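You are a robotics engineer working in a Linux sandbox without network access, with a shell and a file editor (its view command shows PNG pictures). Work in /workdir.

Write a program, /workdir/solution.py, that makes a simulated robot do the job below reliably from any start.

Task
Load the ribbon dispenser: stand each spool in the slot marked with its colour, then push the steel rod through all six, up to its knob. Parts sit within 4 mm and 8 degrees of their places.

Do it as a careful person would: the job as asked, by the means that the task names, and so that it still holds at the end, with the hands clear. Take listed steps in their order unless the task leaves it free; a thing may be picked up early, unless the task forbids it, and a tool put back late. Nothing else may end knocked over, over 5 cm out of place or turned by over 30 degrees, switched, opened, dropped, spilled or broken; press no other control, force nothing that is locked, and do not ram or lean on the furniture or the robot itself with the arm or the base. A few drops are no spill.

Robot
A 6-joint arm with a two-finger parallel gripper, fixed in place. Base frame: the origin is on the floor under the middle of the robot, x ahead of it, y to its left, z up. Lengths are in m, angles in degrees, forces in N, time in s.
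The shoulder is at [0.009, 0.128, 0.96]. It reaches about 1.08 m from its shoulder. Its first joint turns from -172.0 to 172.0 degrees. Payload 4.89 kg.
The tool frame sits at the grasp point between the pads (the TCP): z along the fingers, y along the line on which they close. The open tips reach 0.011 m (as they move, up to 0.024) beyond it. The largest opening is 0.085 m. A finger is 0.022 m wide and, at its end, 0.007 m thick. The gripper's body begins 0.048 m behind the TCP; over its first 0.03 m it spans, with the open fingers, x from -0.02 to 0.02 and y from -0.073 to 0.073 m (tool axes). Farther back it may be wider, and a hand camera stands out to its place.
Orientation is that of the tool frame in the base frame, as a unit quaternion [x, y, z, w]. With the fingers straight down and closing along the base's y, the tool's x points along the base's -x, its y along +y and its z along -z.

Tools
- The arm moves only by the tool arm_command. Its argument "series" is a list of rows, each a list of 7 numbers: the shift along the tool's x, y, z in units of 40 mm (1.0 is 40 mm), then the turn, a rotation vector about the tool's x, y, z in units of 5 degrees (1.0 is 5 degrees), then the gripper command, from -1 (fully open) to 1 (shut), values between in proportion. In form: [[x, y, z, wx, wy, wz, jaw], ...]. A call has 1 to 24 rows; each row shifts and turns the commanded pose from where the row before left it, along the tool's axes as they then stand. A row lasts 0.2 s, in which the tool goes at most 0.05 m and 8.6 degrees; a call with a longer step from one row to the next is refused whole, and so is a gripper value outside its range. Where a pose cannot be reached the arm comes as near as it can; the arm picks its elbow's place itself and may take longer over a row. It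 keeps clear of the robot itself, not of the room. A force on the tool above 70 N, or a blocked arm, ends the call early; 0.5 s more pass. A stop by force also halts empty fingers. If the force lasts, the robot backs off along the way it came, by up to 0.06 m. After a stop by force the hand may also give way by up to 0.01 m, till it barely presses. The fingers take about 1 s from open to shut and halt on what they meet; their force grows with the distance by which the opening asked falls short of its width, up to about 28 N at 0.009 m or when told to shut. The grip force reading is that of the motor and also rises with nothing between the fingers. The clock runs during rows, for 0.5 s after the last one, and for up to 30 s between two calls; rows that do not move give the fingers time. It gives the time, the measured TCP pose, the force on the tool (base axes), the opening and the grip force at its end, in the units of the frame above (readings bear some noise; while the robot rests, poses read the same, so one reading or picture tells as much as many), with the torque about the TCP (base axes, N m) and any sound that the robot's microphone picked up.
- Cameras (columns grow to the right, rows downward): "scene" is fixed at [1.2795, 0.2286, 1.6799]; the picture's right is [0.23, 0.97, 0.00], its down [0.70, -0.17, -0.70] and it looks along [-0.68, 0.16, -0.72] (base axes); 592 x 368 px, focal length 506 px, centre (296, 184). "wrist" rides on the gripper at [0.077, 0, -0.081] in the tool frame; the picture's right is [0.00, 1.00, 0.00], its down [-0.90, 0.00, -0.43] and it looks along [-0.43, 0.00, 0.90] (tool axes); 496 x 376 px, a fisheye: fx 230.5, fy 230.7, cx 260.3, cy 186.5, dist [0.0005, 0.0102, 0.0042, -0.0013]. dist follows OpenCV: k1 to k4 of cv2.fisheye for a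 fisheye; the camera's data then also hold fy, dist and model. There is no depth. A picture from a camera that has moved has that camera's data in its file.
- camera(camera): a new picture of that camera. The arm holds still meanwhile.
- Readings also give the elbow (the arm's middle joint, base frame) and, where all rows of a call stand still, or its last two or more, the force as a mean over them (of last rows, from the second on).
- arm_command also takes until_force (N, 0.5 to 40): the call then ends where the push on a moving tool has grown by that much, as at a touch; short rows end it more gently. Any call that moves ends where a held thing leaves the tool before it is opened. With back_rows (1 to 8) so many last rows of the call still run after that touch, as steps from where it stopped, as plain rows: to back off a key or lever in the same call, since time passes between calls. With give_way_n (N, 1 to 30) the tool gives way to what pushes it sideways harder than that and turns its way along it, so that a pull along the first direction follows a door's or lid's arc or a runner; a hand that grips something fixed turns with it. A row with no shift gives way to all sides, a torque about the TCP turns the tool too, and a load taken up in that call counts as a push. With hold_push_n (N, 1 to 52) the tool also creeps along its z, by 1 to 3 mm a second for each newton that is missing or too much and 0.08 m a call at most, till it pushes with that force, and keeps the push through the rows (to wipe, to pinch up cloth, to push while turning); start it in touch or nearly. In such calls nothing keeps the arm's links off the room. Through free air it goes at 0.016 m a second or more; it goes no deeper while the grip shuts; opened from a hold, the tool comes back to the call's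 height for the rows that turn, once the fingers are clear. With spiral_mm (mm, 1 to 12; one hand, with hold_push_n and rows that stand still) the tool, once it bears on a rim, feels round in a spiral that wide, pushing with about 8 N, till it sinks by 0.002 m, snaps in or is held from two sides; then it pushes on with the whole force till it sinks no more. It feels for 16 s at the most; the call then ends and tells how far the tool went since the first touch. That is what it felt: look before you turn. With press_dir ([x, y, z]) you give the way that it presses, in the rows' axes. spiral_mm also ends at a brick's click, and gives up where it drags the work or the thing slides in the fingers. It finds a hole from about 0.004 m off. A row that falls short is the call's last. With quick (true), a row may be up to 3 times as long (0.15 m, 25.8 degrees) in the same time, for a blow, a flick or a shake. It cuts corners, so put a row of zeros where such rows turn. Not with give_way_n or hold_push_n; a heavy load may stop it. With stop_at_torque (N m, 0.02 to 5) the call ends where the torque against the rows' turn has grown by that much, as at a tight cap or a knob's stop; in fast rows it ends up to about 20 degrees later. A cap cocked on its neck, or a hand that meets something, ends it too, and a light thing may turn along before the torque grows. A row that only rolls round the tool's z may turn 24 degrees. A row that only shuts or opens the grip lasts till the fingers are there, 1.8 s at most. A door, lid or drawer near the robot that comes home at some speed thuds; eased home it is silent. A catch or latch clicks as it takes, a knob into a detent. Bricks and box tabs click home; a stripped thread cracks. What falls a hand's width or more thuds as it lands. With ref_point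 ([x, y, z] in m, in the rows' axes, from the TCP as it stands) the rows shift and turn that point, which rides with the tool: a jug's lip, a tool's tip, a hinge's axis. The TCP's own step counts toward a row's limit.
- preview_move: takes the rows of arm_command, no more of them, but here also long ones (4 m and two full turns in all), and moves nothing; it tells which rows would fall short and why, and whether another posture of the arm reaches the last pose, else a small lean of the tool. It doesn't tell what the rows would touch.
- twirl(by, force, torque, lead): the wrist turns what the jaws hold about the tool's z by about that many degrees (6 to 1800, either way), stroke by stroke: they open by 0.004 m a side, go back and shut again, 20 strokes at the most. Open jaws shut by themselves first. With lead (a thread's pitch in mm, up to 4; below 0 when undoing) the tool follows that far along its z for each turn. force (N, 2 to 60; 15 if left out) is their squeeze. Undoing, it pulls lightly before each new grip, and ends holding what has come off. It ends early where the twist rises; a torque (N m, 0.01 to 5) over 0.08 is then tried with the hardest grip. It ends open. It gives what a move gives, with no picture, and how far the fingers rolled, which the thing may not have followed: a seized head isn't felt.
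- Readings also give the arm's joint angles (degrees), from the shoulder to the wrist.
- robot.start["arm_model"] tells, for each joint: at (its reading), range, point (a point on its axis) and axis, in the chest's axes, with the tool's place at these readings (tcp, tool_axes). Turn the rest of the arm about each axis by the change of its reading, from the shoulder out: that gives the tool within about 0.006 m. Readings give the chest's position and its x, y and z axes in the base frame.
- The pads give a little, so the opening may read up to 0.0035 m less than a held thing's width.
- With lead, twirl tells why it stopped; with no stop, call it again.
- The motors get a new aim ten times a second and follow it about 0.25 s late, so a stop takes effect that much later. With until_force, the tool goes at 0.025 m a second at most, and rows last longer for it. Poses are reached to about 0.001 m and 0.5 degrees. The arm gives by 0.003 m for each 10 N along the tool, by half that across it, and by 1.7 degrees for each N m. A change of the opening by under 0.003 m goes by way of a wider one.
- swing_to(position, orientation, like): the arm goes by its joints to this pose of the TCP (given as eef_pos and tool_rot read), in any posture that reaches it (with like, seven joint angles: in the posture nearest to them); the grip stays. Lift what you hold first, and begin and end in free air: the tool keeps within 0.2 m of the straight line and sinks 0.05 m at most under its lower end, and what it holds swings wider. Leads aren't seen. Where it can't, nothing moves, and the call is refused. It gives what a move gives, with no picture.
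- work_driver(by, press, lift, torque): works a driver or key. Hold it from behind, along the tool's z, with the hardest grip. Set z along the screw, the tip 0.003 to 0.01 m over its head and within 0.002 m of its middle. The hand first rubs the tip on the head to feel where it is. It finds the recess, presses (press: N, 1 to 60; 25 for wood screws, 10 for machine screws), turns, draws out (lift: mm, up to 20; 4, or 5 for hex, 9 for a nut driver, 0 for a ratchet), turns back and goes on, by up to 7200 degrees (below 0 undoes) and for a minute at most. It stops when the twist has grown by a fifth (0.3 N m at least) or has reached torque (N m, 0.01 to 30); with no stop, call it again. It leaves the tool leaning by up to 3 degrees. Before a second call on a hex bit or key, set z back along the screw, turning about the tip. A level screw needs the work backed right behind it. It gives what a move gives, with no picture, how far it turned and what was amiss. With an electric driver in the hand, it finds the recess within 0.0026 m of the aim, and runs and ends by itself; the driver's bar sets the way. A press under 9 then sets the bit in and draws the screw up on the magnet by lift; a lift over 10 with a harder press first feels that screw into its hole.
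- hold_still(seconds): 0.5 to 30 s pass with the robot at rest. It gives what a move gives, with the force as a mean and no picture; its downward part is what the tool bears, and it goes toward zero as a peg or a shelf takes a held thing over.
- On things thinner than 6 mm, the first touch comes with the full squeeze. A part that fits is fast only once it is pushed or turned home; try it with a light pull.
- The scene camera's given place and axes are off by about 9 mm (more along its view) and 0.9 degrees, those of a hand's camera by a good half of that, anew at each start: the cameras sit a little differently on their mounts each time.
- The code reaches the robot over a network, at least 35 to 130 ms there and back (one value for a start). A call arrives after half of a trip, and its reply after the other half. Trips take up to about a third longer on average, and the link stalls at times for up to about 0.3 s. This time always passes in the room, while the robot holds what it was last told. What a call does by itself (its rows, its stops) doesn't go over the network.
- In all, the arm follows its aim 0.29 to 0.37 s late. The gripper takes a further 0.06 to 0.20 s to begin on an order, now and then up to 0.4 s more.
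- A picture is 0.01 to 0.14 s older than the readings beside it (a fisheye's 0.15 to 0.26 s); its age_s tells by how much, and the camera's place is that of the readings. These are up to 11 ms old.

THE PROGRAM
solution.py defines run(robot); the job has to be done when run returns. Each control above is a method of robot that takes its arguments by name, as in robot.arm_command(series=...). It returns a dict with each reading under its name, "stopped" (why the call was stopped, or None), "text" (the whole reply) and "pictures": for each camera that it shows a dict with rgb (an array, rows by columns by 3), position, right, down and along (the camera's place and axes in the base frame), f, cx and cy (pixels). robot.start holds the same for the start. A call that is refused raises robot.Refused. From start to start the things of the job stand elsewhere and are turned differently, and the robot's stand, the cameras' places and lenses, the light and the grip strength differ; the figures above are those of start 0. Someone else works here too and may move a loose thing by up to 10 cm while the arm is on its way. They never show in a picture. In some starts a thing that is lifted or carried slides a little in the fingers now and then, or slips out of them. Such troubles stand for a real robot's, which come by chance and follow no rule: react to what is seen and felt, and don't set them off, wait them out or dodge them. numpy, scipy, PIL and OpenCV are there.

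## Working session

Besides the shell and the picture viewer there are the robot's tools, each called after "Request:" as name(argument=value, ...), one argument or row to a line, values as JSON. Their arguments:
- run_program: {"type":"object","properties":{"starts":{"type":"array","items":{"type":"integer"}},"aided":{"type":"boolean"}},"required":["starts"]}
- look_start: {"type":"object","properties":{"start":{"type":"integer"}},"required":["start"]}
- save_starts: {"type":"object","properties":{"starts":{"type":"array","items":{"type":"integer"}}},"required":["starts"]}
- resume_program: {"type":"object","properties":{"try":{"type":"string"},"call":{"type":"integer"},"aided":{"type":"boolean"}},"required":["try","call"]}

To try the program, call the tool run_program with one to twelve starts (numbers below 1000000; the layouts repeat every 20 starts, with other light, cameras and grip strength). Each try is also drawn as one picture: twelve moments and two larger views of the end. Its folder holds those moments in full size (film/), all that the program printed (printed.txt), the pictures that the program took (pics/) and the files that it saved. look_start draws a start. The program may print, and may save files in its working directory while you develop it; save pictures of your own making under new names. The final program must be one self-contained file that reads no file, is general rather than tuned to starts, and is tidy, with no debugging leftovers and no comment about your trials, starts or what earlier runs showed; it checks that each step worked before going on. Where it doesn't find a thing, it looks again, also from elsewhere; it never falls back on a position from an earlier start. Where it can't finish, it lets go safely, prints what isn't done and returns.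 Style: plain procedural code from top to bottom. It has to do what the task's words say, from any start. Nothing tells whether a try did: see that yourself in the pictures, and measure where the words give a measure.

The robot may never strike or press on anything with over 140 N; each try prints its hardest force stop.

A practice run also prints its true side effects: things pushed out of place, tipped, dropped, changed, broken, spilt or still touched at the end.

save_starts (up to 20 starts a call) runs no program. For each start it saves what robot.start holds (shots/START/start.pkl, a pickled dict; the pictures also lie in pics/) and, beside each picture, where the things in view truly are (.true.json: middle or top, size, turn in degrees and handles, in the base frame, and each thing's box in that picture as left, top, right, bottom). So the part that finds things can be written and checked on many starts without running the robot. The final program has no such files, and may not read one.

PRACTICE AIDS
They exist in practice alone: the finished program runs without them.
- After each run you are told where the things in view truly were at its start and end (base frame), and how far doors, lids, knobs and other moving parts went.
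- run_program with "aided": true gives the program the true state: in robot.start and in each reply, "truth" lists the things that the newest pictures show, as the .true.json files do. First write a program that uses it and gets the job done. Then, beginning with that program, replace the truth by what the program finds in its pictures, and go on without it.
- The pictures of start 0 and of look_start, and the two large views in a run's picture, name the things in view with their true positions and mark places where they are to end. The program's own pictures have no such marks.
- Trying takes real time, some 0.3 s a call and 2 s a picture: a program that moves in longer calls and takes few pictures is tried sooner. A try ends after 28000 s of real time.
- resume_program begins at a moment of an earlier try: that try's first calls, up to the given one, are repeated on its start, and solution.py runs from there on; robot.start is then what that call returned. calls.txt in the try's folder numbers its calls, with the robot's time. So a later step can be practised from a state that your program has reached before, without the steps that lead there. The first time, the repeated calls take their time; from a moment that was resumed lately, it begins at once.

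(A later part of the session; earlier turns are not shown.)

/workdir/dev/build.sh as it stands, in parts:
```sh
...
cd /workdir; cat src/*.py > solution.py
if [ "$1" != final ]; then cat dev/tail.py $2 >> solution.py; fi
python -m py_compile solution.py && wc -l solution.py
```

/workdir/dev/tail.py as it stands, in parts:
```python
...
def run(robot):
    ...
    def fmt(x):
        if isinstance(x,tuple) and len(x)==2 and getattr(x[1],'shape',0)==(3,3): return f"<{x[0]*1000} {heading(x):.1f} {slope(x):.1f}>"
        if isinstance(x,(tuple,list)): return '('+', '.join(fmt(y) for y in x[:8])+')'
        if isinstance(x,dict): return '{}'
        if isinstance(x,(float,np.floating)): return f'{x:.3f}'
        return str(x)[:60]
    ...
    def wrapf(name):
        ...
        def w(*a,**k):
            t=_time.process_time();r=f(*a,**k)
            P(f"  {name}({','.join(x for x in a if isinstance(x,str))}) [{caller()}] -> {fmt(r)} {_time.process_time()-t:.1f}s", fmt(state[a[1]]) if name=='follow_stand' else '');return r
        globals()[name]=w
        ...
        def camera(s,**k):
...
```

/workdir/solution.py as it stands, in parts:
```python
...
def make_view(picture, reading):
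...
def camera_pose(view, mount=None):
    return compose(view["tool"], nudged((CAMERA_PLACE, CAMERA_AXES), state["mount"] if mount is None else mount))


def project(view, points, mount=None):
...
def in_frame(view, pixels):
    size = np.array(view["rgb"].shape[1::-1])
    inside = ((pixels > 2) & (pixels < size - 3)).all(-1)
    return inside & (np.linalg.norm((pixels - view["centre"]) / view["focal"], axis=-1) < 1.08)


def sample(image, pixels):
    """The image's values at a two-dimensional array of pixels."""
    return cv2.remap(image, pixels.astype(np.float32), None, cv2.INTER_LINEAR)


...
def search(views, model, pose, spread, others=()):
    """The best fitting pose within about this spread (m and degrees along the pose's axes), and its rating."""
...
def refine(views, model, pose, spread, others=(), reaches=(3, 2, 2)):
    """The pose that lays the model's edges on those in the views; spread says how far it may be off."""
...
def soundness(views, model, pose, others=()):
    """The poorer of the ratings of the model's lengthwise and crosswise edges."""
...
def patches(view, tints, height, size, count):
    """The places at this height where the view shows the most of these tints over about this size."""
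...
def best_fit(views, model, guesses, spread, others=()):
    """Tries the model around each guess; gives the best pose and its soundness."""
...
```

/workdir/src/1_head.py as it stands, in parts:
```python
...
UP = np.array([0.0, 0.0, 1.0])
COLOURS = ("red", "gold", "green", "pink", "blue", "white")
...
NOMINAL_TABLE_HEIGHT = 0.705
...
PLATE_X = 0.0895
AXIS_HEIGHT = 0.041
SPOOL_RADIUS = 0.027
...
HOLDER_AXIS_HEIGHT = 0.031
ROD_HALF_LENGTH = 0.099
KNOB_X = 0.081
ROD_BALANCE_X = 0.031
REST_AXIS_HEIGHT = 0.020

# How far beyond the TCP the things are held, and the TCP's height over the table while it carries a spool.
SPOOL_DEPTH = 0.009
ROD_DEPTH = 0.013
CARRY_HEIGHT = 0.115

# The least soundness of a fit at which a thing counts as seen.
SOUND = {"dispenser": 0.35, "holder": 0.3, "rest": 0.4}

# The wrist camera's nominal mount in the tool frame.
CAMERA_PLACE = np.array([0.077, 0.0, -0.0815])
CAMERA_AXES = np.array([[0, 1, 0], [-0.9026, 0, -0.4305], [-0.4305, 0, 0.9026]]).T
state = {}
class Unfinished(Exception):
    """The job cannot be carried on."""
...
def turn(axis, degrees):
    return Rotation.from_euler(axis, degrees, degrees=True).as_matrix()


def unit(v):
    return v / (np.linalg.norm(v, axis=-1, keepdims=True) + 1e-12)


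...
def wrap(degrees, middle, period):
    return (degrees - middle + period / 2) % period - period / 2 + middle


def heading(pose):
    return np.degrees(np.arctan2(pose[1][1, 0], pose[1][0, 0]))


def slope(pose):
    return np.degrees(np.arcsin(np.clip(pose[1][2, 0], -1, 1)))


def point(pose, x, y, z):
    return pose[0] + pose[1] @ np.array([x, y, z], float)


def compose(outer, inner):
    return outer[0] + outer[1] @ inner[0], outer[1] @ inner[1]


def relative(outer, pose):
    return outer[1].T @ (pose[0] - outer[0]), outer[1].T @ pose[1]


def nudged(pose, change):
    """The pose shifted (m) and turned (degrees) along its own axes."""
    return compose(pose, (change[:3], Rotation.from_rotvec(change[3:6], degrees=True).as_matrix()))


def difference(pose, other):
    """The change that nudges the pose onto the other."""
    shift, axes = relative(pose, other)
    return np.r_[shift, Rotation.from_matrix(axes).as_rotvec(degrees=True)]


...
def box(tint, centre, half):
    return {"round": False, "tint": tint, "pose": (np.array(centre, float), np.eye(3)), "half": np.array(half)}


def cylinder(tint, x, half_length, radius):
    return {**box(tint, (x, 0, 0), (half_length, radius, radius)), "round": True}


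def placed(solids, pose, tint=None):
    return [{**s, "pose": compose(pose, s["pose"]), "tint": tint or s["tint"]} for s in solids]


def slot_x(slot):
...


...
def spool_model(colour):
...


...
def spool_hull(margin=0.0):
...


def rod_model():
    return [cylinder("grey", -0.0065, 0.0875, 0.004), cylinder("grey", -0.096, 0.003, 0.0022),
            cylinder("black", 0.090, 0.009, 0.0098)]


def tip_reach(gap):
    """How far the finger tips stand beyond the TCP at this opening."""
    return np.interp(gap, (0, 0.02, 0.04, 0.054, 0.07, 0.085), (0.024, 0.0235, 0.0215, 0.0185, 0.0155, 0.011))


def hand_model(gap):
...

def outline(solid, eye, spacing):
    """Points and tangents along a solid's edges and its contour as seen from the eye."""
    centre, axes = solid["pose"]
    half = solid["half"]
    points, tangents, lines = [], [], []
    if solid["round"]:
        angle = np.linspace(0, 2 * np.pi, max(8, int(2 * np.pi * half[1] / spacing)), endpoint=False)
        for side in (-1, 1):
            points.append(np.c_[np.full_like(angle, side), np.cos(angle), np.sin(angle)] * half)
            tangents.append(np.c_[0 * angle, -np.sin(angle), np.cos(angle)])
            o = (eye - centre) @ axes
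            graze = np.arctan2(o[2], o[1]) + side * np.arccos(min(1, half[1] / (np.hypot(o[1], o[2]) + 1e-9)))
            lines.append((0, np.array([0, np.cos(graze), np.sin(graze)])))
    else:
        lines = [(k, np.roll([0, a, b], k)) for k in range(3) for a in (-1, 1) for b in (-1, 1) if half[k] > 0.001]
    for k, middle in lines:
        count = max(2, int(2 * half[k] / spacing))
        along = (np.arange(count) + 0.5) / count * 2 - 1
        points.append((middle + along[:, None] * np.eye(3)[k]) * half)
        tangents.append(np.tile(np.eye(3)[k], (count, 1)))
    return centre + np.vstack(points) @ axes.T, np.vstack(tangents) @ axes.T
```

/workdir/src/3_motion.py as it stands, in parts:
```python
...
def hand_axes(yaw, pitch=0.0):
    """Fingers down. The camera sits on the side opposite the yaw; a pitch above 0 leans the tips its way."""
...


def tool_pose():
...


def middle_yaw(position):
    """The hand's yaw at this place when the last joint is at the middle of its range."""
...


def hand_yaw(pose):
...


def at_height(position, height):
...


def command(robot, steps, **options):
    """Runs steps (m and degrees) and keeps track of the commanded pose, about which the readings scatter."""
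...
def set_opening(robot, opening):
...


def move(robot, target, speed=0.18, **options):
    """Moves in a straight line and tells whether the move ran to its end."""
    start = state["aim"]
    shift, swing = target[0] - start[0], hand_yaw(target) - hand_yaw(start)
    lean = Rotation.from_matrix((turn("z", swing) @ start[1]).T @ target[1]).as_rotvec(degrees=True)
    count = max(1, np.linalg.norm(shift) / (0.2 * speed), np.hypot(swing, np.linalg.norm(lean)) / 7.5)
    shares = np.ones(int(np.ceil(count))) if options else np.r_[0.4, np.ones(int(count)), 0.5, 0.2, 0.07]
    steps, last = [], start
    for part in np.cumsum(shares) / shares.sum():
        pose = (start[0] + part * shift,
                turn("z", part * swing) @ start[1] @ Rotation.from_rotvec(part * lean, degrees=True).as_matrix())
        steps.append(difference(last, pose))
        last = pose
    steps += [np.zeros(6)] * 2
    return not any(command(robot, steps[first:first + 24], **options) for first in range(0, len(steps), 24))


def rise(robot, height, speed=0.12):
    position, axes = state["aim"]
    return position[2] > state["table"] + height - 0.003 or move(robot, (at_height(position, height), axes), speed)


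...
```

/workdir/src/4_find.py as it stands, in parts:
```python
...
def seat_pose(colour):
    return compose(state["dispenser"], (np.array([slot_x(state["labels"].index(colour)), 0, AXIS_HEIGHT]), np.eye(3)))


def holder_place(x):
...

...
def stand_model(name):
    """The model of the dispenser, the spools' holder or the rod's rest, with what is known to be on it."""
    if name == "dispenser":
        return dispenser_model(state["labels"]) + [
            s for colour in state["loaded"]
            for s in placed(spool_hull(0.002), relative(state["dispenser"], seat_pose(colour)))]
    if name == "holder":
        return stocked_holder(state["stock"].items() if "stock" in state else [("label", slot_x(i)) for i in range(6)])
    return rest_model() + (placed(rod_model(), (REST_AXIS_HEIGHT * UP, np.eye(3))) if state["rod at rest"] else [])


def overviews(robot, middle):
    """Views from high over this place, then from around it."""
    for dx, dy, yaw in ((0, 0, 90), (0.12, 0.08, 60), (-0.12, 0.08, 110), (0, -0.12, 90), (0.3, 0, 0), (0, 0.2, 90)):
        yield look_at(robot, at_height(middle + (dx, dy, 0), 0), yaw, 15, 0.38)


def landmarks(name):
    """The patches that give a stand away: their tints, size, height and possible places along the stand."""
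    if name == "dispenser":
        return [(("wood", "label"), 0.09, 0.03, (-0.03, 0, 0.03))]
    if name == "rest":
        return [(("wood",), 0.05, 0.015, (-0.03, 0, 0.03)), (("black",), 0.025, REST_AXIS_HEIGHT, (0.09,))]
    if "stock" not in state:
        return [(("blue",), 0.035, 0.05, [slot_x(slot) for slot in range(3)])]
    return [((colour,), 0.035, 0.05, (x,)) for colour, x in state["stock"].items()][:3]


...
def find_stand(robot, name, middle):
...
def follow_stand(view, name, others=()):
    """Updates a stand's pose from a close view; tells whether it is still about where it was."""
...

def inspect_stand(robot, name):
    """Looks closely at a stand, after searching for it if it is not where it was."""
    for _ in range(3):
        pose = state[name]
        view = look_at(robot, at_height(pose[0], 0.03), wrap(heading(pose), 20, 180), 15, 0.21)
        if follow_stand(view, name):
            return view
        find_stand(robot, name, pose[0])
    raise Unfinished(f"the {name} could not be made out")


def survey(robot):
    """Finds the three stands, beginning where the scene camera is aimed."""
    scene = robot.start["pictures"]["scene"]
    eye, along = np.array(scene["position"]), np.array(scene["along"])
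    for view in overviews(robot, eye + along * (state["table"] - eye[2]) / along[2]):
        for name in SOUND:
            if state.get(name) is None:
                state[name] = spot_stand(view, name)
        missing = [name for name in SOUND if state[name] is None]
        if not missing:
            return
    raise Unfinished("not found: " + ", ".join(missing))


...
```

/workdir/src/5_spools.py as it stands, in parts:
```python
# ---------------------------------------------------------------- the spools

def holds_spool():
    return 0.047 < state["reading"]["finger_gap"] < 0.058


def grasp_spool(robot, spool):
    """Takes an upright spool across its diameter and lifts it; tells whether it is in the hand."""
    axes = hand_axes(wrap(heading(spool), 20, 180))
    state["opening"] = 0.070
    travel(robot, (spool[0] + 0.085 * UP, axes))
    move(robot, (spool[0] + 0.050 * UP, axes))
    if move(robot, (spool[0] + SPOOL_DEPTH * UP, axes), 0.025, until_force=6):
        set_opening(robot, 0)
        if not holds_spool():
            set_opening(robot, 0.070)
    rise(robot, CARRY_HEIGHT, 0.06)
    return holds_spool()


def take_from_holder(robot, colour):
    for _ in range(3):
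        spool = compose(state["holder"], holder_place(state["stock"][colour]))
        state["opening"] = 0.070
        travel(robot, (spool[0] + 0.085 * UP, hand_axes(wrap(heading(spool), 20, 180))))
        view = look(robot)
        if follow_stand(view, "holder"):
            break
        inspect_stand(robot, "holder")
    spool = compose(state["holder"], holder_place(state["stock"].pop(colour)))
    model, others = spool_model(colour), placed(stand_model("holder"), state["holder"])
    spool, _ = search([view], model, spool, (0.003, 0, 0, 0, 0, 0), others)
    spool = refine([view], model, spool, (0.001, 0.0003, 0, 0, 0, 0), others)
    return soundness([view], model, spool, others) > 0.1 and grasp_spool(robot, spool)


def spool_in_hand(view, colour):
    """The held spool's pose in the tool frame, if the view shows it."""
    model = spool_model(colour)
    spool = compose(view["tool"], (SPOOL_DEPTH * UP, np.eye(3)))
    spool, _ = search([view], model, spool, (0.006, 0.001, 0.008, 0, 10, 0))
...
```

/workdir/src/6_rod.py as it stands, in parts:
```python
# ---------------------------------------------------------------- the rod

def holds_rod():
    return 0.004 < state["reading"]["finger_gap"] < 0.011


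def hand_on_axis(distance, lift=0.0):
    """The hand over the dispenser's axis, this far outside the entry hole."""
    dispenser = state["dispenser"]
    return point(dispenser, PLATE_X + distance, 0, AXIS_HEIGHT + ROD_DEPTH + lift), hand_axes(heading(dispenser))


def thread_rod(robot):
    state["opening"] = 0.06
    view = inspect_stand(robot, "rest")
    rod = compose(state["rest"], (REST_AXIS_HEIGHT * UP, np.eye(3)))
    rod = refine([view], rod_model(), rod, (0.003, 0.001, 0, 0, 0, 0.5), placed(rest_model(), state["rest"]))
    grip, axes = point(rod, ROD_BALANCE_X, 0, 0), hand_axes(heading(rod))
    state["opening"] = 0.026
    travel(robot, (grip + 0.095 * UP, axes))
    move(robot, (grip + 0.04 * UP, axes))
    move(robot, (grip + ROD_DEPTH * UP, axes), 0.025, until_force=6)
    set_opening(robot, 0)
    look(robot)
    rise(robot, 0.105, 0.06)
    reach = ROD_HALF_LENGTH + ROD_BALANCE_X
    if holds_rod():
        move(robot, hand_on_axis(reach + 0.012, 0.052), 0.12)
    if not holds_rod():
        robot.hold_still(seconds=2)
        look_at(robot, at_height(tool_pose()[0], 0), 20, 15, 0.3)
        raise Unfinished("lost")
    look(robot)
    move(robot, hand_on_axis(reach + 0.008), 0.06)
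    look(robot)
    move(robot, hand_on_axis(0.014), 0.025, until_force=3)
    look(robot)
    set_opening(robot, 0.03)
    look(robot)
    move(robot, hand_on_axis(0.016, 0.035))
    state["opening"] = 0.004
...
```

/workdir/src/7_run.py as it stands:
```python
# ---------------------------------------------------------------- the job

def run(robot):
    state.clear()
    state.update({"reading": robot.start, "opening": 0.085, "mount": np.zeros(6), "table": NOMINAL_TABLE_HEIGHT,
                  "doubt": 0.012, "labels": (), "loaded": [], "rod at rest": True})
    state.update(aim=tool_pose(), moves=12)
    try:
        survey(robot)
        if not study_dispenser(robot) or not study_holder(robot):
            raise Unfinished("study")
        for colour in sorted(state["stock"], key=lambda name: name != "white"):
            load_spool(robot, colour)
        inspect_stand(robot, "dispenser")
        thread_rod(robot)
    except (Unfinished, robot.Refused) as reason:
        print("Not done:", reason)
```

View /workdir/start0/pics/000_scene.png

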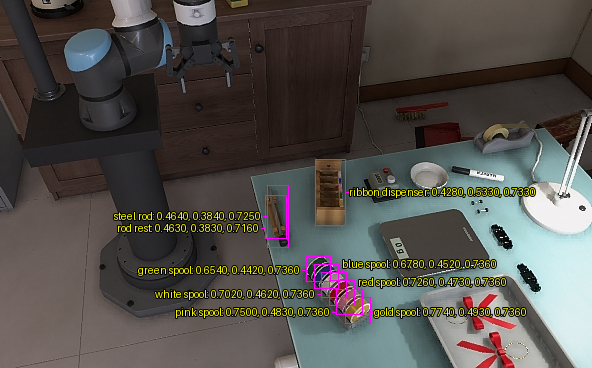

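```bash
cd /workdir; python - <<'EOF'
s=open('src/1_head.py').read()
s=s.replace('''ROD_HALF_LENGTH = 0.099
KNOB_X = 0.081
ROD_BALANCE_X = 0.031
REST_AXIS_HEIGHT = 0.020
''','''ROD_REACH = 0.188
KNOB_REACH = 0.012
ROD_IN_REST = (np.array([0.090, 0.0, 0.020]), np.eye(3))
''').replace('ROD_DEPTH = 0.013','ROD_DEPTH = 0.014').replace('''CARRY_HEIGHT = 0.115
''','''CARRY_HEIGHT = 0.115

# The openings with which the fingers come to a thing and leave it.
SPOOL_OPENING = 0.069
ROD_OPENING = 0.029
''').replace("while it carries a spool","on its ways")
s=s.replace('"rest": 0.4}','"rest": 0.4, "spool": 0.25, "rod": 0.35}\nSTANDS = ("dispenser", "holder", "rest")')
a=s.index('def rod_model');b=s.index('def tip_reach')
s=s[:a]+'''def rod_model():
    """Origin where the knob is gripped; the tip points along -x."""
    return [cylinder("grey", -0.097, 0.085, 0.004), cylinder("grey", -0.185, 0.003, 0.0022),
            cylinder("black", -0.002, 0.010, 0.0098)]


'''+s[b:]
s=s.replace('''def outline(''','''def distances(points, solids):
    """For each point, about how far it is from the nearest solid; below 0 inside one."""
    nearest = np.full(len(points), np.inf)
    for solid in solids:
        local = np.abs((points - solid["pose"][0]) @ solid["pose"][1])
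        if solid["round"]:
            local[:, 1] = np.hypot(local[:, 1], local[:, 2])
        nearest = np.minimum(nearest, (local - solid["half"]).max(1))
    return nearest


def outline(''')
s=s.replace('''def compose(''','''def shifted(pose, x, y, z):
    return point(pose, x, y, z), pose[1]


def turned(pose, axis, degrees):
    return pose[0], pose[1] @ turn(axis, degrees)


def raised(pose, height):
    return pose[0] + height * UP, pose[1]


def compose(''')
open('src/1_head.py','w').write(s)

s=open('src/3_motion.py').read()
a=s.index('def rise')
s=s[:a]+'''def rise(robot, height=CARRY_HEIGHT, speed=0.12):
    position, axes = state["aim"]
    return position[2] > state["table"] + height - 0.003 or move(robot, (at_height(position, height), axes), speed)


def travel(robot, target, speed=0.18):
    """Goes up and then across to this pose, or to the place over it at carrying height."""
    height = max(target[0][2] - state["table"], CARRY_HEIGHT)
    return rise(robot) and move(robot, (at_height(target[0], height), target[1]), speed)


def lower(robot, target, force=5):
    """Comes down on a pose from above, the last part by feel; tells how far short of it the hand ended."""
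    if travel(robot, raised(target, 0.05), 0.12) and move(robot, raised(target, 0.05), 0.12):
        move(robot, target, 0.02, until_force=force)
    return np.linalg.norm(tool_pose()[0] - target[0])


def look(robot):
    return make_view(robot.camera(camera="wrist")["pictures"]["wrist"], state["reading"])


def look_at(robot, place, yaw, pitch, distance):
    axes = hand_axes(yaw, pitch)
    position = place - axes @ (CAMERA_PLACE + distance * CAMERA_AXES[:, 2])
    position[:2] = unit(position[:2]) * np.clip(np.linalg.norm(position[:2]), 0.36, 0.93)
    if not (travel(robot, (position, axes)) or travel(robot, (position, axes))):
        raise Unfinished("the arm was stopped on its way to a viewpoint")
    return look(robot)


def hand_for(pose):
    """The hand's pose that brings the held thing to this pose."""
    return compose(pose, relative(state["held"], (np.zeros(3), np.eye(3))))


def close_on(robot, pose):
    """Shuts the fingers on a thing at this pose, which they centre between them."""
    set_opening(robot, 0)
    offset, axes = relative(tool_pose(), pose)
    state["held"] = offset * (1, 0, 1), axes


def holds(width):
    return state["opening"] == 0 and abs(state["reading"]["finger_gap"] - width) < 0.004


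'''
s=s.replace('''    steps += [np.zeros(6)] * 2
    return not any(command(robot, steps[first:first + 24], **options) for first in range(0, len(steps), 24))
''','''    steps += [np.zeros(6)] * 2
    stopped = any(command(robot, steps[first:first + 24], **options) for first in range(0, len(steps), 24))
    return not stopped and np.linalg.norm(tool_pose()[0] - target[0]) < 0.01
''')
open('src/3_motion.py','w').write(s)

s=open('src/4_find.py').read()
s=s.replace('(REST_AXIS_HEIGHT * UP, np.eye(3))','ROD_IN_REST').replace('REST_AXIS_HEIGHT, (0.09,)','0.02, (0.088,)').replace('for name in SOUND','for name in STANDS')
s=s.replace('''compose(state["dispenser"], (np.array([slot_x(state["labels"].index(colour)), 0, AXIS_HEIGHT]), np.eye(3)))''','''shifted(state["dispenser"], slot_x(state["labels"].index(colour)), 0, AXIS_HEIGHT)''')
s=s.replace('''def overviews(''','''def scenery():
    """The solids of all three stands where they were last seen."""
    return [solid for name in STANDS for solid in placed(stand_model(name), state[name])]


def overviews(''')
s+='''def find_loose(robot, name, near):
    """The pose of the rod or of the spool of a colour, however it lies, and the two views that show it."""
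    if name == "rod":
        model, tint, size, least = rod_model(), "black", 0.025, SOUND["rod"]
        attitudes = [(yaw, 0) for yaw in range(0, 360, 12)]
        heights, spread = (0.012, 0.04), np.array([0.008, 0.008, 0.012, 0, 12, 7])
    else:
        model, tint, size, least = spool_model(name), name, 0.045, SOUND["spool"]
        attitudes = [(0, 90)] + [(yaw, 0) for yaw in range(0, 180, 30)] + [(yaw, 45) for yaw in range(0, 360, 45)]
        heights, spread = (0.012, 0.03, 0.05, 0.07), np.array([0.011, 0.011, 0.011, 0, 22, 20])
    turns = [turn("z", yaw) @ turn("y", tilt) for yaw, tilt in attitudes]
    for view in overviews(robot, near):
        eye = camera_pose(view)[0]
        leads = []
        for place in patches(view, (tint,), state["table"] + 0.03, size, 6):
            guesses = [(place + (eye - place) * (height - 0.03) / (eye - place)[2], axes)
                       for height in heights for axes in turns]
            leads.append(best_fit([view], model, guesses, spread, scenery()))
        for lead, sound in sorted(leads, key=lambda fit: -fit[1])[:2]:
            if sound < least / 2:
                break
            views = [look_at(robot, point(lead, -0.05 * (name == "rod"), 0, 0), yaw, 0, 0.22) for yaw in (110, 0)]
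            guesses = [(raised(lead, lift)[0], axes) for lift in (-0.015, 0, 0.015) for axes in [lead[1]] + turns]
            pose, _ = best_fit(views, model, guesses, spread, scenery())
            pose, _ = search(views, model, pose, spread / 3, scenery())
            pose = refine(views, model, pose, spread / 3, scenery())
            if soundness(views, model, pose, scenery()) > least:
                return pose, views
    raise Unfinished(f"the {name} was not found" if name == "rod" else f"the {name} spool was not found")


def bareness(views, points):
    """How surely the views show bare table under each of these points, from 0 to 1."""
    ground = points * (1, 1, 0) + state["table"] * UP
    pixels = [project(view, ground) for view in views]
    return np.max([sample(view["maps"]["table"], at[None])[0] * in_frame(view, at)
                   for view, at in zip(views, pixels)], axis=0)


def choose_hand(options, opening, views):
    """Of options (cost, the hand's pose, ...), the cheapest one that leaves the hand room."""
    bulk = [box("hidden", (0, 0, -0.15), (0.04, 0.045, 0.07)), box("hidden", (0.07, 0, -0.095), (0.035, 0.025, 0.025))]
    hull = np.vstack([outline(solid, UP, 0.009)[0] for solid in hand_model(opening)]
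                     + [outline(solid, UP, 0.025)[0] for solid in bulk])
    solids, best = scenery(), (np.inf, None)
    for option in sorted(options, key=lambda entry: entry[0]):
        cost, hand = option[:2]
        if cost >= best[0]:
            break
        points = hand[0] + hull @ hand[1].T
        heights = points[:, 2] - state["table"]
        room = min(heights.min() + 0.003, distances(np.vstack([points, points + 0.02 * UP]), solids).min())
        cost += 1000 * max(0, 0.002 - room) + max(0, abs(hand_yaw(hand) - middle_yaw(hand[0])) - 150)
        if hand[1][2, 2] > -0.87:
            cost += 0.03 * np.sum((1 - bareness(views, points)) * (heights < 0.06))
        if cost < best[0]:
            best = cost, option
    return best[1][1:]


'''
open('src/4_find.py','w').write(s)

open('src/5_spools.py','w').write('''# ---------------------------------------------------------------- the spools

def holds_spool():
    return holds(2 * SPOOL_RADIUS)


def find_in_holder(robot, colour):
    """The spool's pose and a view of it, if it still stands at its place in the holder."""
    for _ in range(3):
        spool = compose(state["holder"], holder_place(state["stock"][colour]))
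        travel(robot, (spool[0], hand_axes(wrap(heading(spool), 20, 180))))
        view = look(robot)
        if follow_stand(view, "holder"):
            break
        view = inspect_stand(robot, "holder")
    spool = compose(state["holder"], holder_place(state["stock"].pop(colour)))
    model = spool_model(colour)
    spool, _ = search([view], model, spool, (0.002, 0, 0, 0, 0, 0), scenery())
    spool = refine([view], model, spool, (0.001, 0.0003, 0, 0, 0, 0), scenery())
    return (spool, [view]) if shows_spool(view, colour, spool) else None


def shows_spool(view, colour, spool):
    """Whether an upright spool's ribbon and outline are seen at this pose."""
    across = np.cross(UP, spool[1][:, 0])
    ribbon = np.array([point(spool, x, 0, 0) + 0.0255 * (np.cos(angle) * UP + np.sin(angle) * across)
                       for x in (-0.005, 0, 0.005) for angle in np.linspace(-1, 1, 9)])
    share = sample(view["maps"][colour], project(view, ribbon)[None]).mean()
    return share > 0.4 and soundness([view], spool_model(colour), spool, scenery()) > SOUND["spool"] / 2


def grasp_spool(robot, spool, views):
    """Takes a spool across its diameter and lifts it; tells whether it is in the hand."""
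    options = []
    for end in (0, 180):
        for roll in range(0, 360, 15):
            faced = turned(turned(spool, "z", end), "x", roll)
            for tilt, offset in ((0, 0), (20, 0), (-20, 0), (38, 0), (-38, 0), (38, -0.005), (-38, 0.005)):
                hand = shifted(turned(shifted(faced, offset, 0, 0), "y", tilt), 0, 0, -SPOOL_DEPTH)
                lean = np.degrees(np.arccos(np.clip(-hand[1][2, 2], -1, 1)))
                if lean < 57:
                    cost = lean / 30 + 2 * (tilt != 0) + 50 * abs(offset) + max(0, -hand[1][:2, 2] @ hand[0][:2])
                    options.append((cost + abs(hand_yaw(hand) - 20) / 200, hand, faced))
    hand, spool = choose_hand(options, SPOOL_OPENING, views)
    if lower(robot, hand) < 0.006:
        close_on(robot, spool)
        if not holds_spool():
            set_opening(robot, SPOOL_OPENING)
    rise(robot, max(CARRY_HEIGHT, hand[0][2] - state["table"] + 0.04), 0.06)
    return holds_spool()


def check_spool_in_hand(view, colour):
    """Updates the held spool's pose in the hand from a view."""
    model, held = spool_model(colour), state["held"]
    spool, _ = search([view], model, compose(view["tool"], held), (0.007, 0.001, 0.009, 0, 15, 0))
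    spool = refine([view], model, spool, (0.003, 0.001, 0.003, 0, 5, 0))
    if soundness([view], model, spool) > SOUND["spool"] / 2:
        change = difference(held, relative(view["tool"], spool))
        slid = np.linalg.norm(change[:3]) > 0.003 or abs(change[4]) > 3
        state["held"] = nudged(held, change if slid else change * (0.6, 0, 0.3, 0, 0, 0))


def carry_spool(robot, colour):
    """Brings the held spool over its slot; gives the pose that it is to take there, or None if it was lost."""
    def seat():
        return seat_pose(colour)[0], hand_axes(wrap(heading(state["dispenser"]), 20, 180))

    for _ in range(3):
        travel(robot, hand_for(seat()), 0.12)
        if not holds_spool():
            return None
        view = look(robot)
        check_spool_in_hand(view, colour)
        if follow_stand(view, "dispenser", placed(spool_hull(0.002), compose(view["tool"], state["held"]))):
            return seat()
        find_stand(robot, "dispenser", state["dispenser"][0])
    raise Unfinished("the dispenser could not be made out")


def seat_spool(robot, seat):
    """Lowers the held spool into its slot and lets go once it is down; tells whether it did."""
    for shift in (0, 0.002, -0.002, 0.004, -0.004):
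        hand = hand_for(shifted(seat, shift, 0, 0))
        if move(robot, raised(hand, 0.020 if shift else 0.034), 0.06):
            move(robot, hand, 0.014, until_force=9, give_way_n=2)
        if not holds_spool():
            break
        if tool_pose()[0][2] < hand[0][2] + 0.005:
            set_opening(robot, SPOOL_OPENING)
            return rise(robot)
    return False


def stand_on_table(robot):
    """Stands the held spool on its rim on a bare part of the table, to be taken anew."""
    here = tool_pose()[0]
    views = [look_at(robot, at_height(here, 0), yaw, 0, 0.26) for yaw in (90, 0)]
    if not holds_spool():
        return
    ring = np.array([turn("z", angle)[:, 0] * radius for angle in range(0, 360, 20) for radius in (0.02, 0.045, 0.07)])
    options = []
    for dx in np.arange(-0.24, 0.25, 0.03):
        for dy in np.arange(-0.24, 0.25, 0.03):
            place = at_height(here + (dx, dy, 0), SPOOL_RADIUS)
            cost = 20 * (1 - bareness(views, place + ring).mean()) + 3 * np.hypot(dx, dy)
            if 0.42 < np.linalg.norm(place[:2]) < 0.9:
                options += [(cost, hand_for((place, hand_axes(yaw)))) for yaw in (0, 45, 90, -45, 135)]
    lower(robot, raised(choose_hand(options, SPOOL_OPENING, views)[0], -0.003), 3)
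    set_opening(robot, SPOOL_OPENING)
    rise(robot, speed=0.06)


def load_spool(robot, colour):
    for _ in range(10):
        state["opening"] = SPOOL_OPENING
        found = find_in_holder(robot, colour) if colour in state["stock"] else None
        spool, views = found or find_loose(robot, colour, tool_pose()[0])
        offset, axes = relative(seat_pose(colour), spool)
        if np.linalg.norm(offset) < 0.004 and abs(axes[0, 0]) > np.cos(np.radians(8)):
            break
        if not grasp_spool(robot, spool, views):
            continue
        seat = carry_spool(robot, colour) if abs(slope(state["held"])) < 12 else None
        if seat and abs(slope(state["held"])) < 12 and seat_spool(robot, seat):
            if shows_spool(look(robot), colour, seat_pose(colour)):
                break
        elif holds_spool():
            stand_on_table(robot)
    else:
        raise Unfinished(f"the {colour} spool could not be put into its slot")
    state["loaded"].append(colour)


''')

open('src/6_rod.py','w').write('''# ---------------------------------------------------------------- the rod

def holds_rod():
    return holds(0.0195)


def rod_on_axis(gap):
    """The rod's pose on the dispenser's axis, with this gap between its knob and the end plate."""
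    return shifted(state["dispenser"], PLATE_X + KNOB_REACH + gap, 0, AXIS_HEIGHT)


def knob_gap(rod):
    """The gap between knob and end plate if the rod is in the entry hole, else None."""
    hole = relative(rod, rod_on_axis(-KNOB_REACH))[0]
    inside = np.hypot(hole[1], hole[2]) < 0.007 and -ROD_REACH < hole[0] < 0
    return -hole[0] - KNOB_REACH if inside else None


def find_in_rest(robot):
    """The rod's pose and two views of it, if it still lies in its rest."""
    views = [inspect_stand(robot, "rest", 90)]
    state["rod at rest"] = False
    model, rod = rod_model(), compose(state["rest"], ROD_IN_REST)
    views.append(look_at(robot, point(rod, -0.06, 0, 0), heading(rod), 15, 0.2))
    rod, _ = search(views, model, rod, (0.006, 0.001, 0, 0, 0, 0.5), scenery())
    rod = refine(views, model, rod, (0.003, 0.001, 0, 0, 0, 0.5), scenery())
    return (rod, views) if soundness(views[1:], model, rod, scenery()) > SOUND["rod"] else None


def rolled_clear(rod, views):
    """The hand's pose for the rod at this pose, rolled about it where something stands near, and the rod's."""
    rods = [(abs(roll) / 30, turned(rod, "x", roll)) for roll in (0, 10, -10, 20, -20, 30, -30)]
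    return choose_hand([(cost, hand_for(rolled), rolled) for cost, rolled in rods], ROD_OPENING, views)


def grasp_rod(robot, rod, views):
    """Takes the rod by its knob; tells whether it is in the hand."""
    depth = max(ROD_DEPTH, state["table"] + 0.025 - rod[0][2])
    state["held"] = depth * UP, hand_axes(0)
    hand, rod = rolled_clear((rod[0], turn("z", heading(rod)) @ turn("y", -slope(rod))), views)
    state["opening"] = ROD_OPENING
    if lower(robot, hand) < 0.007:
        close_on(robot, rod)
        if not holds_rod():
            set_opening(robot, ROD_OPENING)
    return holds_rod()


def carry_rod(robot):
    """Brings the held rod before the entry hole and checks on both; tells whether it is still in the hand."""
    rise(robot, speed=0.06)
    for _ in range(3):
        if not (holds_rod() and travel(robot, turned(hand_for(rod_on_axis(ROD_REACH)), "y", 25), 0.12)):
            return False
        view = look(robot)
        rod = refine([view], rod_model(), compose(view["tool"], state["held"]), (0, 0, 0, 0, 0, 1))
        state["held"] = relative(view["tool"], rod)
        if follow_stand(view, "dispenser", placed(rod_model(), rod, "hidden")):
            return True
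        find_stand(robot, "dispenser", state["dispenser"][0])
    raise Unfinished("the dispenser could not be made out")


def enter_rod(robot):
    """Feels the held rod's tip into the entry hole, allowing for a sag; tells whether it is in."""
    held, outside = state["held"], ROD_REACH - KNOB_REACH + 0.007
    move(robot, raised(hand_for(rod_on_axis(ROD_REACH)), 0.03), 0.12)
    for sag in (0, 1.2, -1.2, 2.4, 3.6):
        state["held"] = turned(held, "y", -sag)
        if not (holds_rod() and move(robot, hand_for(rod_on_axis(outside)), 0.025, until_force=8)):
            break
        if move(robot, hand_for(rod_on_axis(outside - 0.024)), 0.012, until_force=3.5):
            return True
        move(robot, hand_for(rod_on_axis(outside)), 0.03)
    state["held"] = held
    return False


def push_rod(robot):
    """Pushes the entered rod on and lets go of it, or draws it out again if it sticks early."""
    gap = relative(rod_on_axis(0), compose(tool_pose(), state["held"]))[0][0]
    move(robot, hand_for(rod_on_axis(gap)), 0.02, until_force=8)
    for _ in range(3):
        if holds_rod():
            move(robot, hand_for(rod_on_axis(-0.001)), 0.02, until_force=7)
        gap = relative(rod_on_axis(0), compose(tool_pose(), state["held"]))[0][0]
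        if gap < 0.03 or not holds_rod():
            set_opening(robot, ROD_OPENING)
            move(robot, raised(shifted(state["aim"], -0.003, 0, 0), 0.003), 0.03)
            return
        move(robot, hand_for(rod_on_axis(gap + 0.008)), 0.03)
    move(robot, hand_for(rod_on_axis(ROD_REACH)), 0.04)


def put_rod_back(robot):
    travel(robot, hand_for(compose(state["rest"], ROD_IN_REST)), 0.12)
    if holds_rod():
        view = look(robot)
        follow_stand(view, "rest", placed(rod_model(), compose(view["tool"], state["held"]), "hidden"))
        lower(robot, rolled_clear(compose(state["rest"], ROD_IN_REST), [view])[0])
    set_opening(robot, ROD_OPENING)


def find_in_dispenser(robot):
    """The rod's pose and a view of it, if it is in the dispenser about where the hand left it."""
    gap = relative(rod_on_axis(0), compose(tool_pose(), state["held"]))[0][0]
    view = look_at(robot, rod_on_axis(-0.03)[0], wrap(heading(state["dispenser"]), 20, 180) + 90, 15, 0.19)
    if not follow_stand(view, "dispenser"):
        view = inspect_stand(robot, "dispenser", 90)
    rod, _ = search([view], rod_model(), rod_on_axis(gap), (0.01, 0.001, 0, 0, 0, 0), scenery())
    rod = refine([view], rod_model(), rod, (0.003, 0.001, 0, 0, 0, 0), scenery())
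    return (rod, [view]) if soundness([view], rod_model(), rod, scenery()) > SOUND["rod"] else None


def thread_rod(robot):
    state["opening"] = 0.085
    found = find_in_rest(robot)
    for _ in range(8):
        rod, views = found or find_loose(robot, "rod", tool_pose()[0])
        gap, found = knob_gap(rod), None
        if gap is not None and gap < 0.002:
            return
        entered = grasp_rod(robot, rod, views) and (gap is not None or carry_rod(robot) and enter_rod(robot))
        if entered:
            push_rod(robot)
        if holds_rod():
            put_rod_back(robot)
            entered = False
        rise(robot)
        state["opening"] = 0.085
        if entered:
            found = find_in_dispenser(robot)
    raise Unfinished("the rod could not be pushed home")


''')
s=open('src/4_find.py').read()
s=s.replace('def inspect_stand(robot, name):','def inspect_stand(robot, name, swing=0):').replace('wrap(heading(pose), 20, 180), 15, 0.21)','wrap(heading(pose), 20, 180) + swing, 15, 0.21)')
open('src/4_find.py','w').write(s)
open('src/7_run.py','w').write('''# ---------------------------------------------------------------- the job

def do_job(robot):
    survey(robot)
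    for name, study in (("dispenser", study_dispenser), ("holder", study_holder)):
        for _ in range(4):
            if study(robot):
                break
            find_stand(robot, name, state[name][0])
        else:
            raise Unfinished(f"the colours on the {name} could not be read")
    for _ in range(3):
        # White goes first: it is hard to see in the grey holder once its neighbours are gone.
        for colour in sorted(state["labels"], key=lambda label: label != "white"):
            if colour not in state["loaded"]:
                load_spool(robot, colour)
        view = inspect_stand(robot, "dispenser", 90)
        state["loaded"] = [colour for colour in COLOURS if shows_spool(view, colour, seat_pose(colour))]
        if len(state["loaded"]) == len(COLOURS):
            return thread_rod(robot)
    raise Unfinished("the spools do not stay in their slots")


def let_go(robot):
    """Puts down whatever is in the hand and takes the hand clear."""
    if holds_spool():
        stand_on_table(robot)
    elif holds_rod() and knob_gap(compose(tool_pose(), state["held"])) is None:
        put_rod_back(robot)
    set_opening(robot, min(0.085, state["reading"]["finger_gap"] + 0.01))
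    rise(robot, 0.2)


def run(robot):
    state.clear()
    state.update({"reading": robot.start, "opening": 0.085, "mount": np.zeros(6), "table": NOMINAL_TABLE_HEIGHT,
                  "doubt": 0.012, "labels": (), "loaded": [], "rod at rest": True})
    state.update(aim=tool_pose(), moves=12)
    try:
        do_job(robot)
        print("Done: six spools stand in their slots and the rod is in up to its knob.")
    except (Unfinished, robot.Refused) as reason:
        left = [f"{colour} spool" for colour in COLOURS if colour not in state["loaded"]] + ["rod"]
        print(f"Not done ({reason}). Not in place: {', '.join(left)}.")
    try:
        let_go(robot)
    except (Unfinished, robot.Refused) as reason:
        print(f"The hand could not be taken clear ({reason}).")
''')
s=open('src/5_spools.py').read()
s=s.replace('''    return share > 0.4 and soundness([view], spool_model(colour), spool, scenery()) > SOUND["spool"] / 2''','''    others = [solid for solid in scenery() if np.linalg.norm(solid["pose"][0] - spool[0]) > 0.005]
    return share > 0.4 and soundness([view], spool_model(colour), spool, others) > SOUND["spool"] / 2''')
open('src/5_spools.py','w').write(s)
s=open('dev/tail.py').read()
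import re
s=re.sub(r"_TRACE='.*'","_TRACE='soundness follow_stand spot_stand read_colours fit_mount check_spool_in_hand shows_spool seat_spool grasp_spool find_loose find_in_rest find_in_dispenser knob_gap stand_on_table grasp_rod carry_rod enter_rod push_rod put_rod_back load_spool choose_hand best_fit close_on'",s)
s=s.replace("if name=='follow_stand' else '')","if name=='follow_stand' else fmt(state['held']) if name in('check_spool_in_hand','close_on','carry_rod') else '')")
open('dev/tail.py','w').write(s)
EOF
dev/build.sh dev; python -m pyflakes solution.py 2>&1 | head
```

```text
1160 solution.py
python3.13: No module named pyflakes
```

Request:
run_program(
  starts=[1,4,6,15],
  aided=true,
)

```text
start 1: the program ran to its end; ended at 345 s after 149 calls; force stops 0; side effects: none; picture: runs/012_start1/film.png
truly, at the start (base frame, m): ribbon dispenser middle [0.289, 0.565, 0.733], turned -175.0 degrees; red spool middle [0.512, 0.567, 0.736], turned -77.0 degrees; gold spool middle [0.563, 0.579, 0.736], turned -77.0 degrees; green spool middle [0.436, 0.55, 0.736], turned -77.0 degrees; pink spool middle [0.538, 0.573, 0.736], turned -77.0 degrees; blue spool middle [0.462, 0.556, 0.736], turned -77.0 degrees; white spool middle [0.487, 0.562, 0.736], turned -77.0 degrees; steel rod middle [0.292, 0.458, 0.725], turned -94.0 degrees; rod rest middle [0.291, 0.458, 0.716], turned -4.0 degrees; spool holder middle [0.5, 0.564, 0.714], turned 13.0 degrees
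truly, at the end (base frame, m): ribbon dispenser middle [0.289, 0.565, 0.733], turned -175.0 degrees; red spool middle [0.354, 0.571, 0.746], turned -85.0 degrees; gold spool middle [0.328, 0.569, 0.746], turned -85.0 degrees; green spool middle [0.303, 0.567, 0.746], turned -85.0 degrees; pink spool middle [0.277, 0.565, 0.746], turned -85.0 degrees; blue spool middle [0.25, 0.562, 0.746], turned -85.0 degrees; white spool middle [0.224, 0.56, 0.746], turned -85.0 degrees; steel rod middle [0.276, 0.564, 0.745], turned 98.0 degrees; tally counter clear key middle [0.26, 0.742, 0.755], slid to -0.0 (shut 0.0, open 0.005); tally counter count key middle [0.294, 0.742, 0.755], slid to -0.0 (shut 0.0, open 0.005); rod rest middle [0.291, 0.457, 0.716], turned -4.0 degrees; tally counter middle [0.28, 0.73, 0.728], turned 180.0 degrees; spool holder middle [0.5, 0.564, 0.714], turned 13.0 degrees; small dish middle [0.28, 0.86, 0.718], turned 180.0 degrees; kitchen scale middle [0.485, 0.78, 0.714], turned 0.0 degrees; kitchen scale tare button middle [0.54, 0.694, 0.724], slid to -0.0 (shut 0.0, open 0.002)
truly, parts that move: tally counter count key slides from 0 (shut) to 5 (open) mm: -0 at the start, -0 to -0 on the way, -0 at the end; tally counter clear key slides from 0 (shut) to 5 (open) mm: -0 at the start, -0 to -0 on the way, -0 at the end; kitchen scale tare button slides from 0 (shut) to 2 (open) mm: -0 at the start, -0 to -0 on the way, -0 at the end
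Done: six spools stand in their slots and the rod is in up to its knob.

start 4: the program ran to its end; ended at 626 s after 251 calls; force stops 0; side effects: none; picture: runs/012_start4/film.png
truly, at the start (base frame, m): ribbon dispenser middle [0.537, 0.525, 0.733], turned 2.0 degrees; red spool middle [0.713, 0.42, 0.736], turned -100.0 degrees; gold spool middle [0.765, 0.411, 0.736], turned -100.0 degrees; green spool middle [0.637, 0.434, 0.736], turned -100.0 degrees; pink spool middle [0.739, 0.415, 0.736], turned -100.0 degrees; blue spool middle [0.662, 0.429, 0.736], turned -100.0 degrees; white spool middle [0.688, 0.425, 0.736], turned -100.0 degrees; steel rod middle [0.45, 0.417, 0.725], turned -103.0 degrees; tally counter clear key middle [0.41, 0.692, 0.755], slid to -0.0 (shut 0.0, open 0.005); tally counter count key middle [0.444, 0.692, 0.755], slid to -0.0 (shut 0.0, open 0.005); tally counter middle [0.43, 0.68, 0.728], turned 180.0 degrees
truly, at the end (base frame, m): ribbon dispenser middle [0.631, 0.56, 0.733], turned -6.0 degrees; red spool middle [0.566, 0.567, 0.746], turned -96.0 degrees; gold spool middle [0.592, 0.564, 0.746], turned -96.0 degrees; green spool middle [0.618, 0.562, 0.746], turned -96.0 degrees; pink spool middle [0.644, 0.559, 0.746], turned -96.0 degrees; blue spool middle [0.669, 0.556, 0.746], turned -96.0 degrees; white spool middle [0.696, 0.554, 0.746], turned -96.0 degrees; steel rod middle [0.45, 0.421, 0.725], turned -105.0 degrees; rod rest middle [0.45, 0.42, 0.716], turned -15.0 degrees; spool holder middle [0.701, 0.422, 0.714], turned -10.0 degrees; tally counter count key middle [0.444, 0.692, 0.755], slid to -0.0 (shut 0.0, open 0.005); kitchen scale tare button middle [0.69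, 0.644, 0.724], slid to -0.0 (shut 0.0, open 0.002); tally counter middle [0.43, 0.68, 0.728], turned 180.0 degrees; tally counter clear key middle [0.41, 0.692, 0.755], slid to -0.0 (shut 0.0, open 0.005); kitchen scale middle [0.635, 0.73, 0.714], turned 0.0 degrees
truly, parts that move: tally counter clear key slides from 0 (shut) to 5 (open) mm: -0 at the start, -0 to -0 on the way, -0 at the end; tally counter count key slides from 0 (shut) to 5 (open) mm: -0 at the start, -0 to -0 on the way, -0 at the end; kitchen scale tare button slides from 0 (shut) to 2 (open) mm: -0 at the start, -0 to -0 on the way, -0 at the end
Not done (the rod could not be pushed home). Not in place: rod.

start 6: the program ran to its end; ended at 143 s after 54 calls; force stops 1, the hardest at 80 N; side effects: none; picture: runs/012_start6/film.png
truly, at the start (base frame, m): ribbon dispenser middle [0.44, 0.617, 0.733], turned -11.0 degrees; red spool middle [0.682, 0.577, 0.736], turned -73.0 degrees; gold spool middle [0.732, 0.592, 0.736], turned -73.0 degrees; green spool middle [0.607, 0.554, 0.736], turned -73.0 degrees; pink spool middle [0.707, 0.584, 0.736], turned -73.0 degrees; blue spool middle [0.632, 0.562, 0.736], turned -73.0 degrees; white spool middle [0.657, 0.569, 0.736], turned -73.0 degrees; steel rod middle [0.422, 0.521, 0.725], turned -97.0 degrees; rod rest middle [0.421, 0.52, 0.716], turned -7.0 degrees
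truly, at the end (base frame, m): ribbon dispenser middle [0.44, 0.617, 0.733], turned -11.0 degrees; red spool middle [0.682, 0.577, 0.736], turned -73.0 degrees; gold spool middle [0.732, 0.592, 0.736], turned -73.0 degrees; green spool middle [0.607, 0.554, 0.736], turned -73.0 degrees; pink spool middle [0.707, 0.584, 0.736], turned -73.0 degrees; blue spool middle [0.632, 0.562, 0.736], turned -73.0 degrees; white spool middle [0.485, 0.735, 0.732], turned -95.0 degrees; steel rod middle [0.422, 0.521, 0.725], turned -97.0 degrees; tally counter count key middle [0.444, 0.792, 0.755], slid to -0.0 (shut 0.0, open 0.005); tally counter clear key middle [0.41, 0.792, 0.755], slid to -0.0 (shut 0.0, open 0.005); tally counter middle [0.43, 0.78, 0.728], turned 180.0 degrees; kitchen scale middle [0.635, 0.83, 0.714], turned 0.0 degrees; kitchen scale tare button middle [0.69, 0.744, 0.724], slid to -0.0 (shut 0.0, open 0.002); spool holder middle [0.67, 0.572, 0.714], turned 17.0 degrees; small dish middle [0.43, 0.91, 0.718], turned 180.0 degrees; rod rest middle [0.421, 0.52, 0.716], turned -7.0 degrees
truly, parts that move: tally counter clear key slides from 0 (shut) to 5 (open) mm: -0 at the start, -0 to -0 on the way, -0 at the end; tally counter count key slides from 0 (shut) to 5 (open) mm: -0 at the start, -0 to -0 on the way, -0 at the end; kitchen scale tare button slides from 0 (shut) to 2 (open) mm: -0 at the start, -0 to -0 on the way, -0 at the end
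Not done (the arm was stopped on its way to a viewpoint). Not in place: red spool, gold spool, green spool, pink spool, blue spool, white spool, rod.

start 15: the program ran to its end; ended at 644 s after 253 calls; force stops 0; side effects: none; picture: runs/012_start15/film.png
truly, at the start (base frame, m): ribbon dispenser middle [0.337, 0.536, 0.733], turned 7.0 degrees; red spool middle [0.574, 0.426, 0.736], turned -90.0 degrees; gold spool middle [0.626, 0.425, 0.736], turned -90.0 degrees; green spool middle [0.496, 0.426, 0.736], turned -90.0 degrees; pink spool middle [0.6, 0.426, 0.736], turned -90.0 degrees; blue spool middle [0.522, 0.426, 0.736], turned -90.0 degrees; white spool middle [0.548, 0.426, 0.736], turned -90.0 degrees; steel rod middle [0.324, 0.396, 0.725], turned -87.0 degrees; rod rest middle [0.323, 0.395, 0.716], turned 3.0 degrees; tally counter clear key middle [0.31, 0.692, 0.755], slid to -0.0 (shut 0.0, open 0.005); tally counter count key middle [0.344, 0.692, 0.755], slid to -0.0 (shut 0.0, open 0.005); tally counter middle [0.33, 0.68, 0.728], turned 180.0 degrees; spool holder middle [0.561, 0.425, 0.714], turned 0.0 degrees; small dish middle [0.33, 0.81, 0.718], turned 180.0 degrees
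truly, at the end (base frame, m): ribbon dispenser middle [0.324, 0.534, 0.733], turned 6.0 degrees; red spool middle [0.259, 0.528, 0.746], turned 96.0 degrees; gold spool middle [0.285, 0.53, 0.746], turned -84.0 degrees; green spool middle [0.311, 0.533, 0.746], turned -83.0 degrees; pink spool middle [0.336, 0.536, 0.746], turned -83.0 degrees; blue spool middle [0.362, 0.539, 0.746], turned -83.0 degrees; white spool middle [0.388, 0.542, 0.746], turned -84.0 degrees; steel rod middle [0.337, 0.536, 0.745], turned 93.0 degrees; tally counter count key middle [0.344, 0.692, 0.755], slid to -0.0 (shut 0.0, open 0.005); tally counter clear key middle [0.31, 0.692, 0.755], slid to -0.0 (shut 0.0, open 0.005); tally counter middle [0.33, 0.68, 0.728], turned 180.0 degrees; rod rest middle [0.323, 0.395, 0.716], turned 3.0 degrees; kitchen scale tare button middle [0.59, 0.644, 0.724], slid to -0.0 (shut 0.0, open 0.002); spool holder middle [0.561, 0.426, 0.714], turned 0.0 degrees; kitchen scale middle [0.535, 0.73, 0.714], turned 0.0 degrees; small dish middle [0.33, 0.81, 0.718], turned 180.0 degrees
truly, parts that move: tally counter clear key slides from 0 (shut) to 5 (open) mm: -0 at the start, -0 to -0 on the way, -0 at the end; tally counter count key slides from 0 (shut) to 5 (open) mm: -0 at the start, -0 to -0 on the way, -0 at the end; kitchen scale tare button slides from 0 (shut) to 2 (open) mm: -0 at the start, -0 to -0 on the way, -0 at the end
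Done: six spools stand in their slots and the rod is in up to its knob.
```

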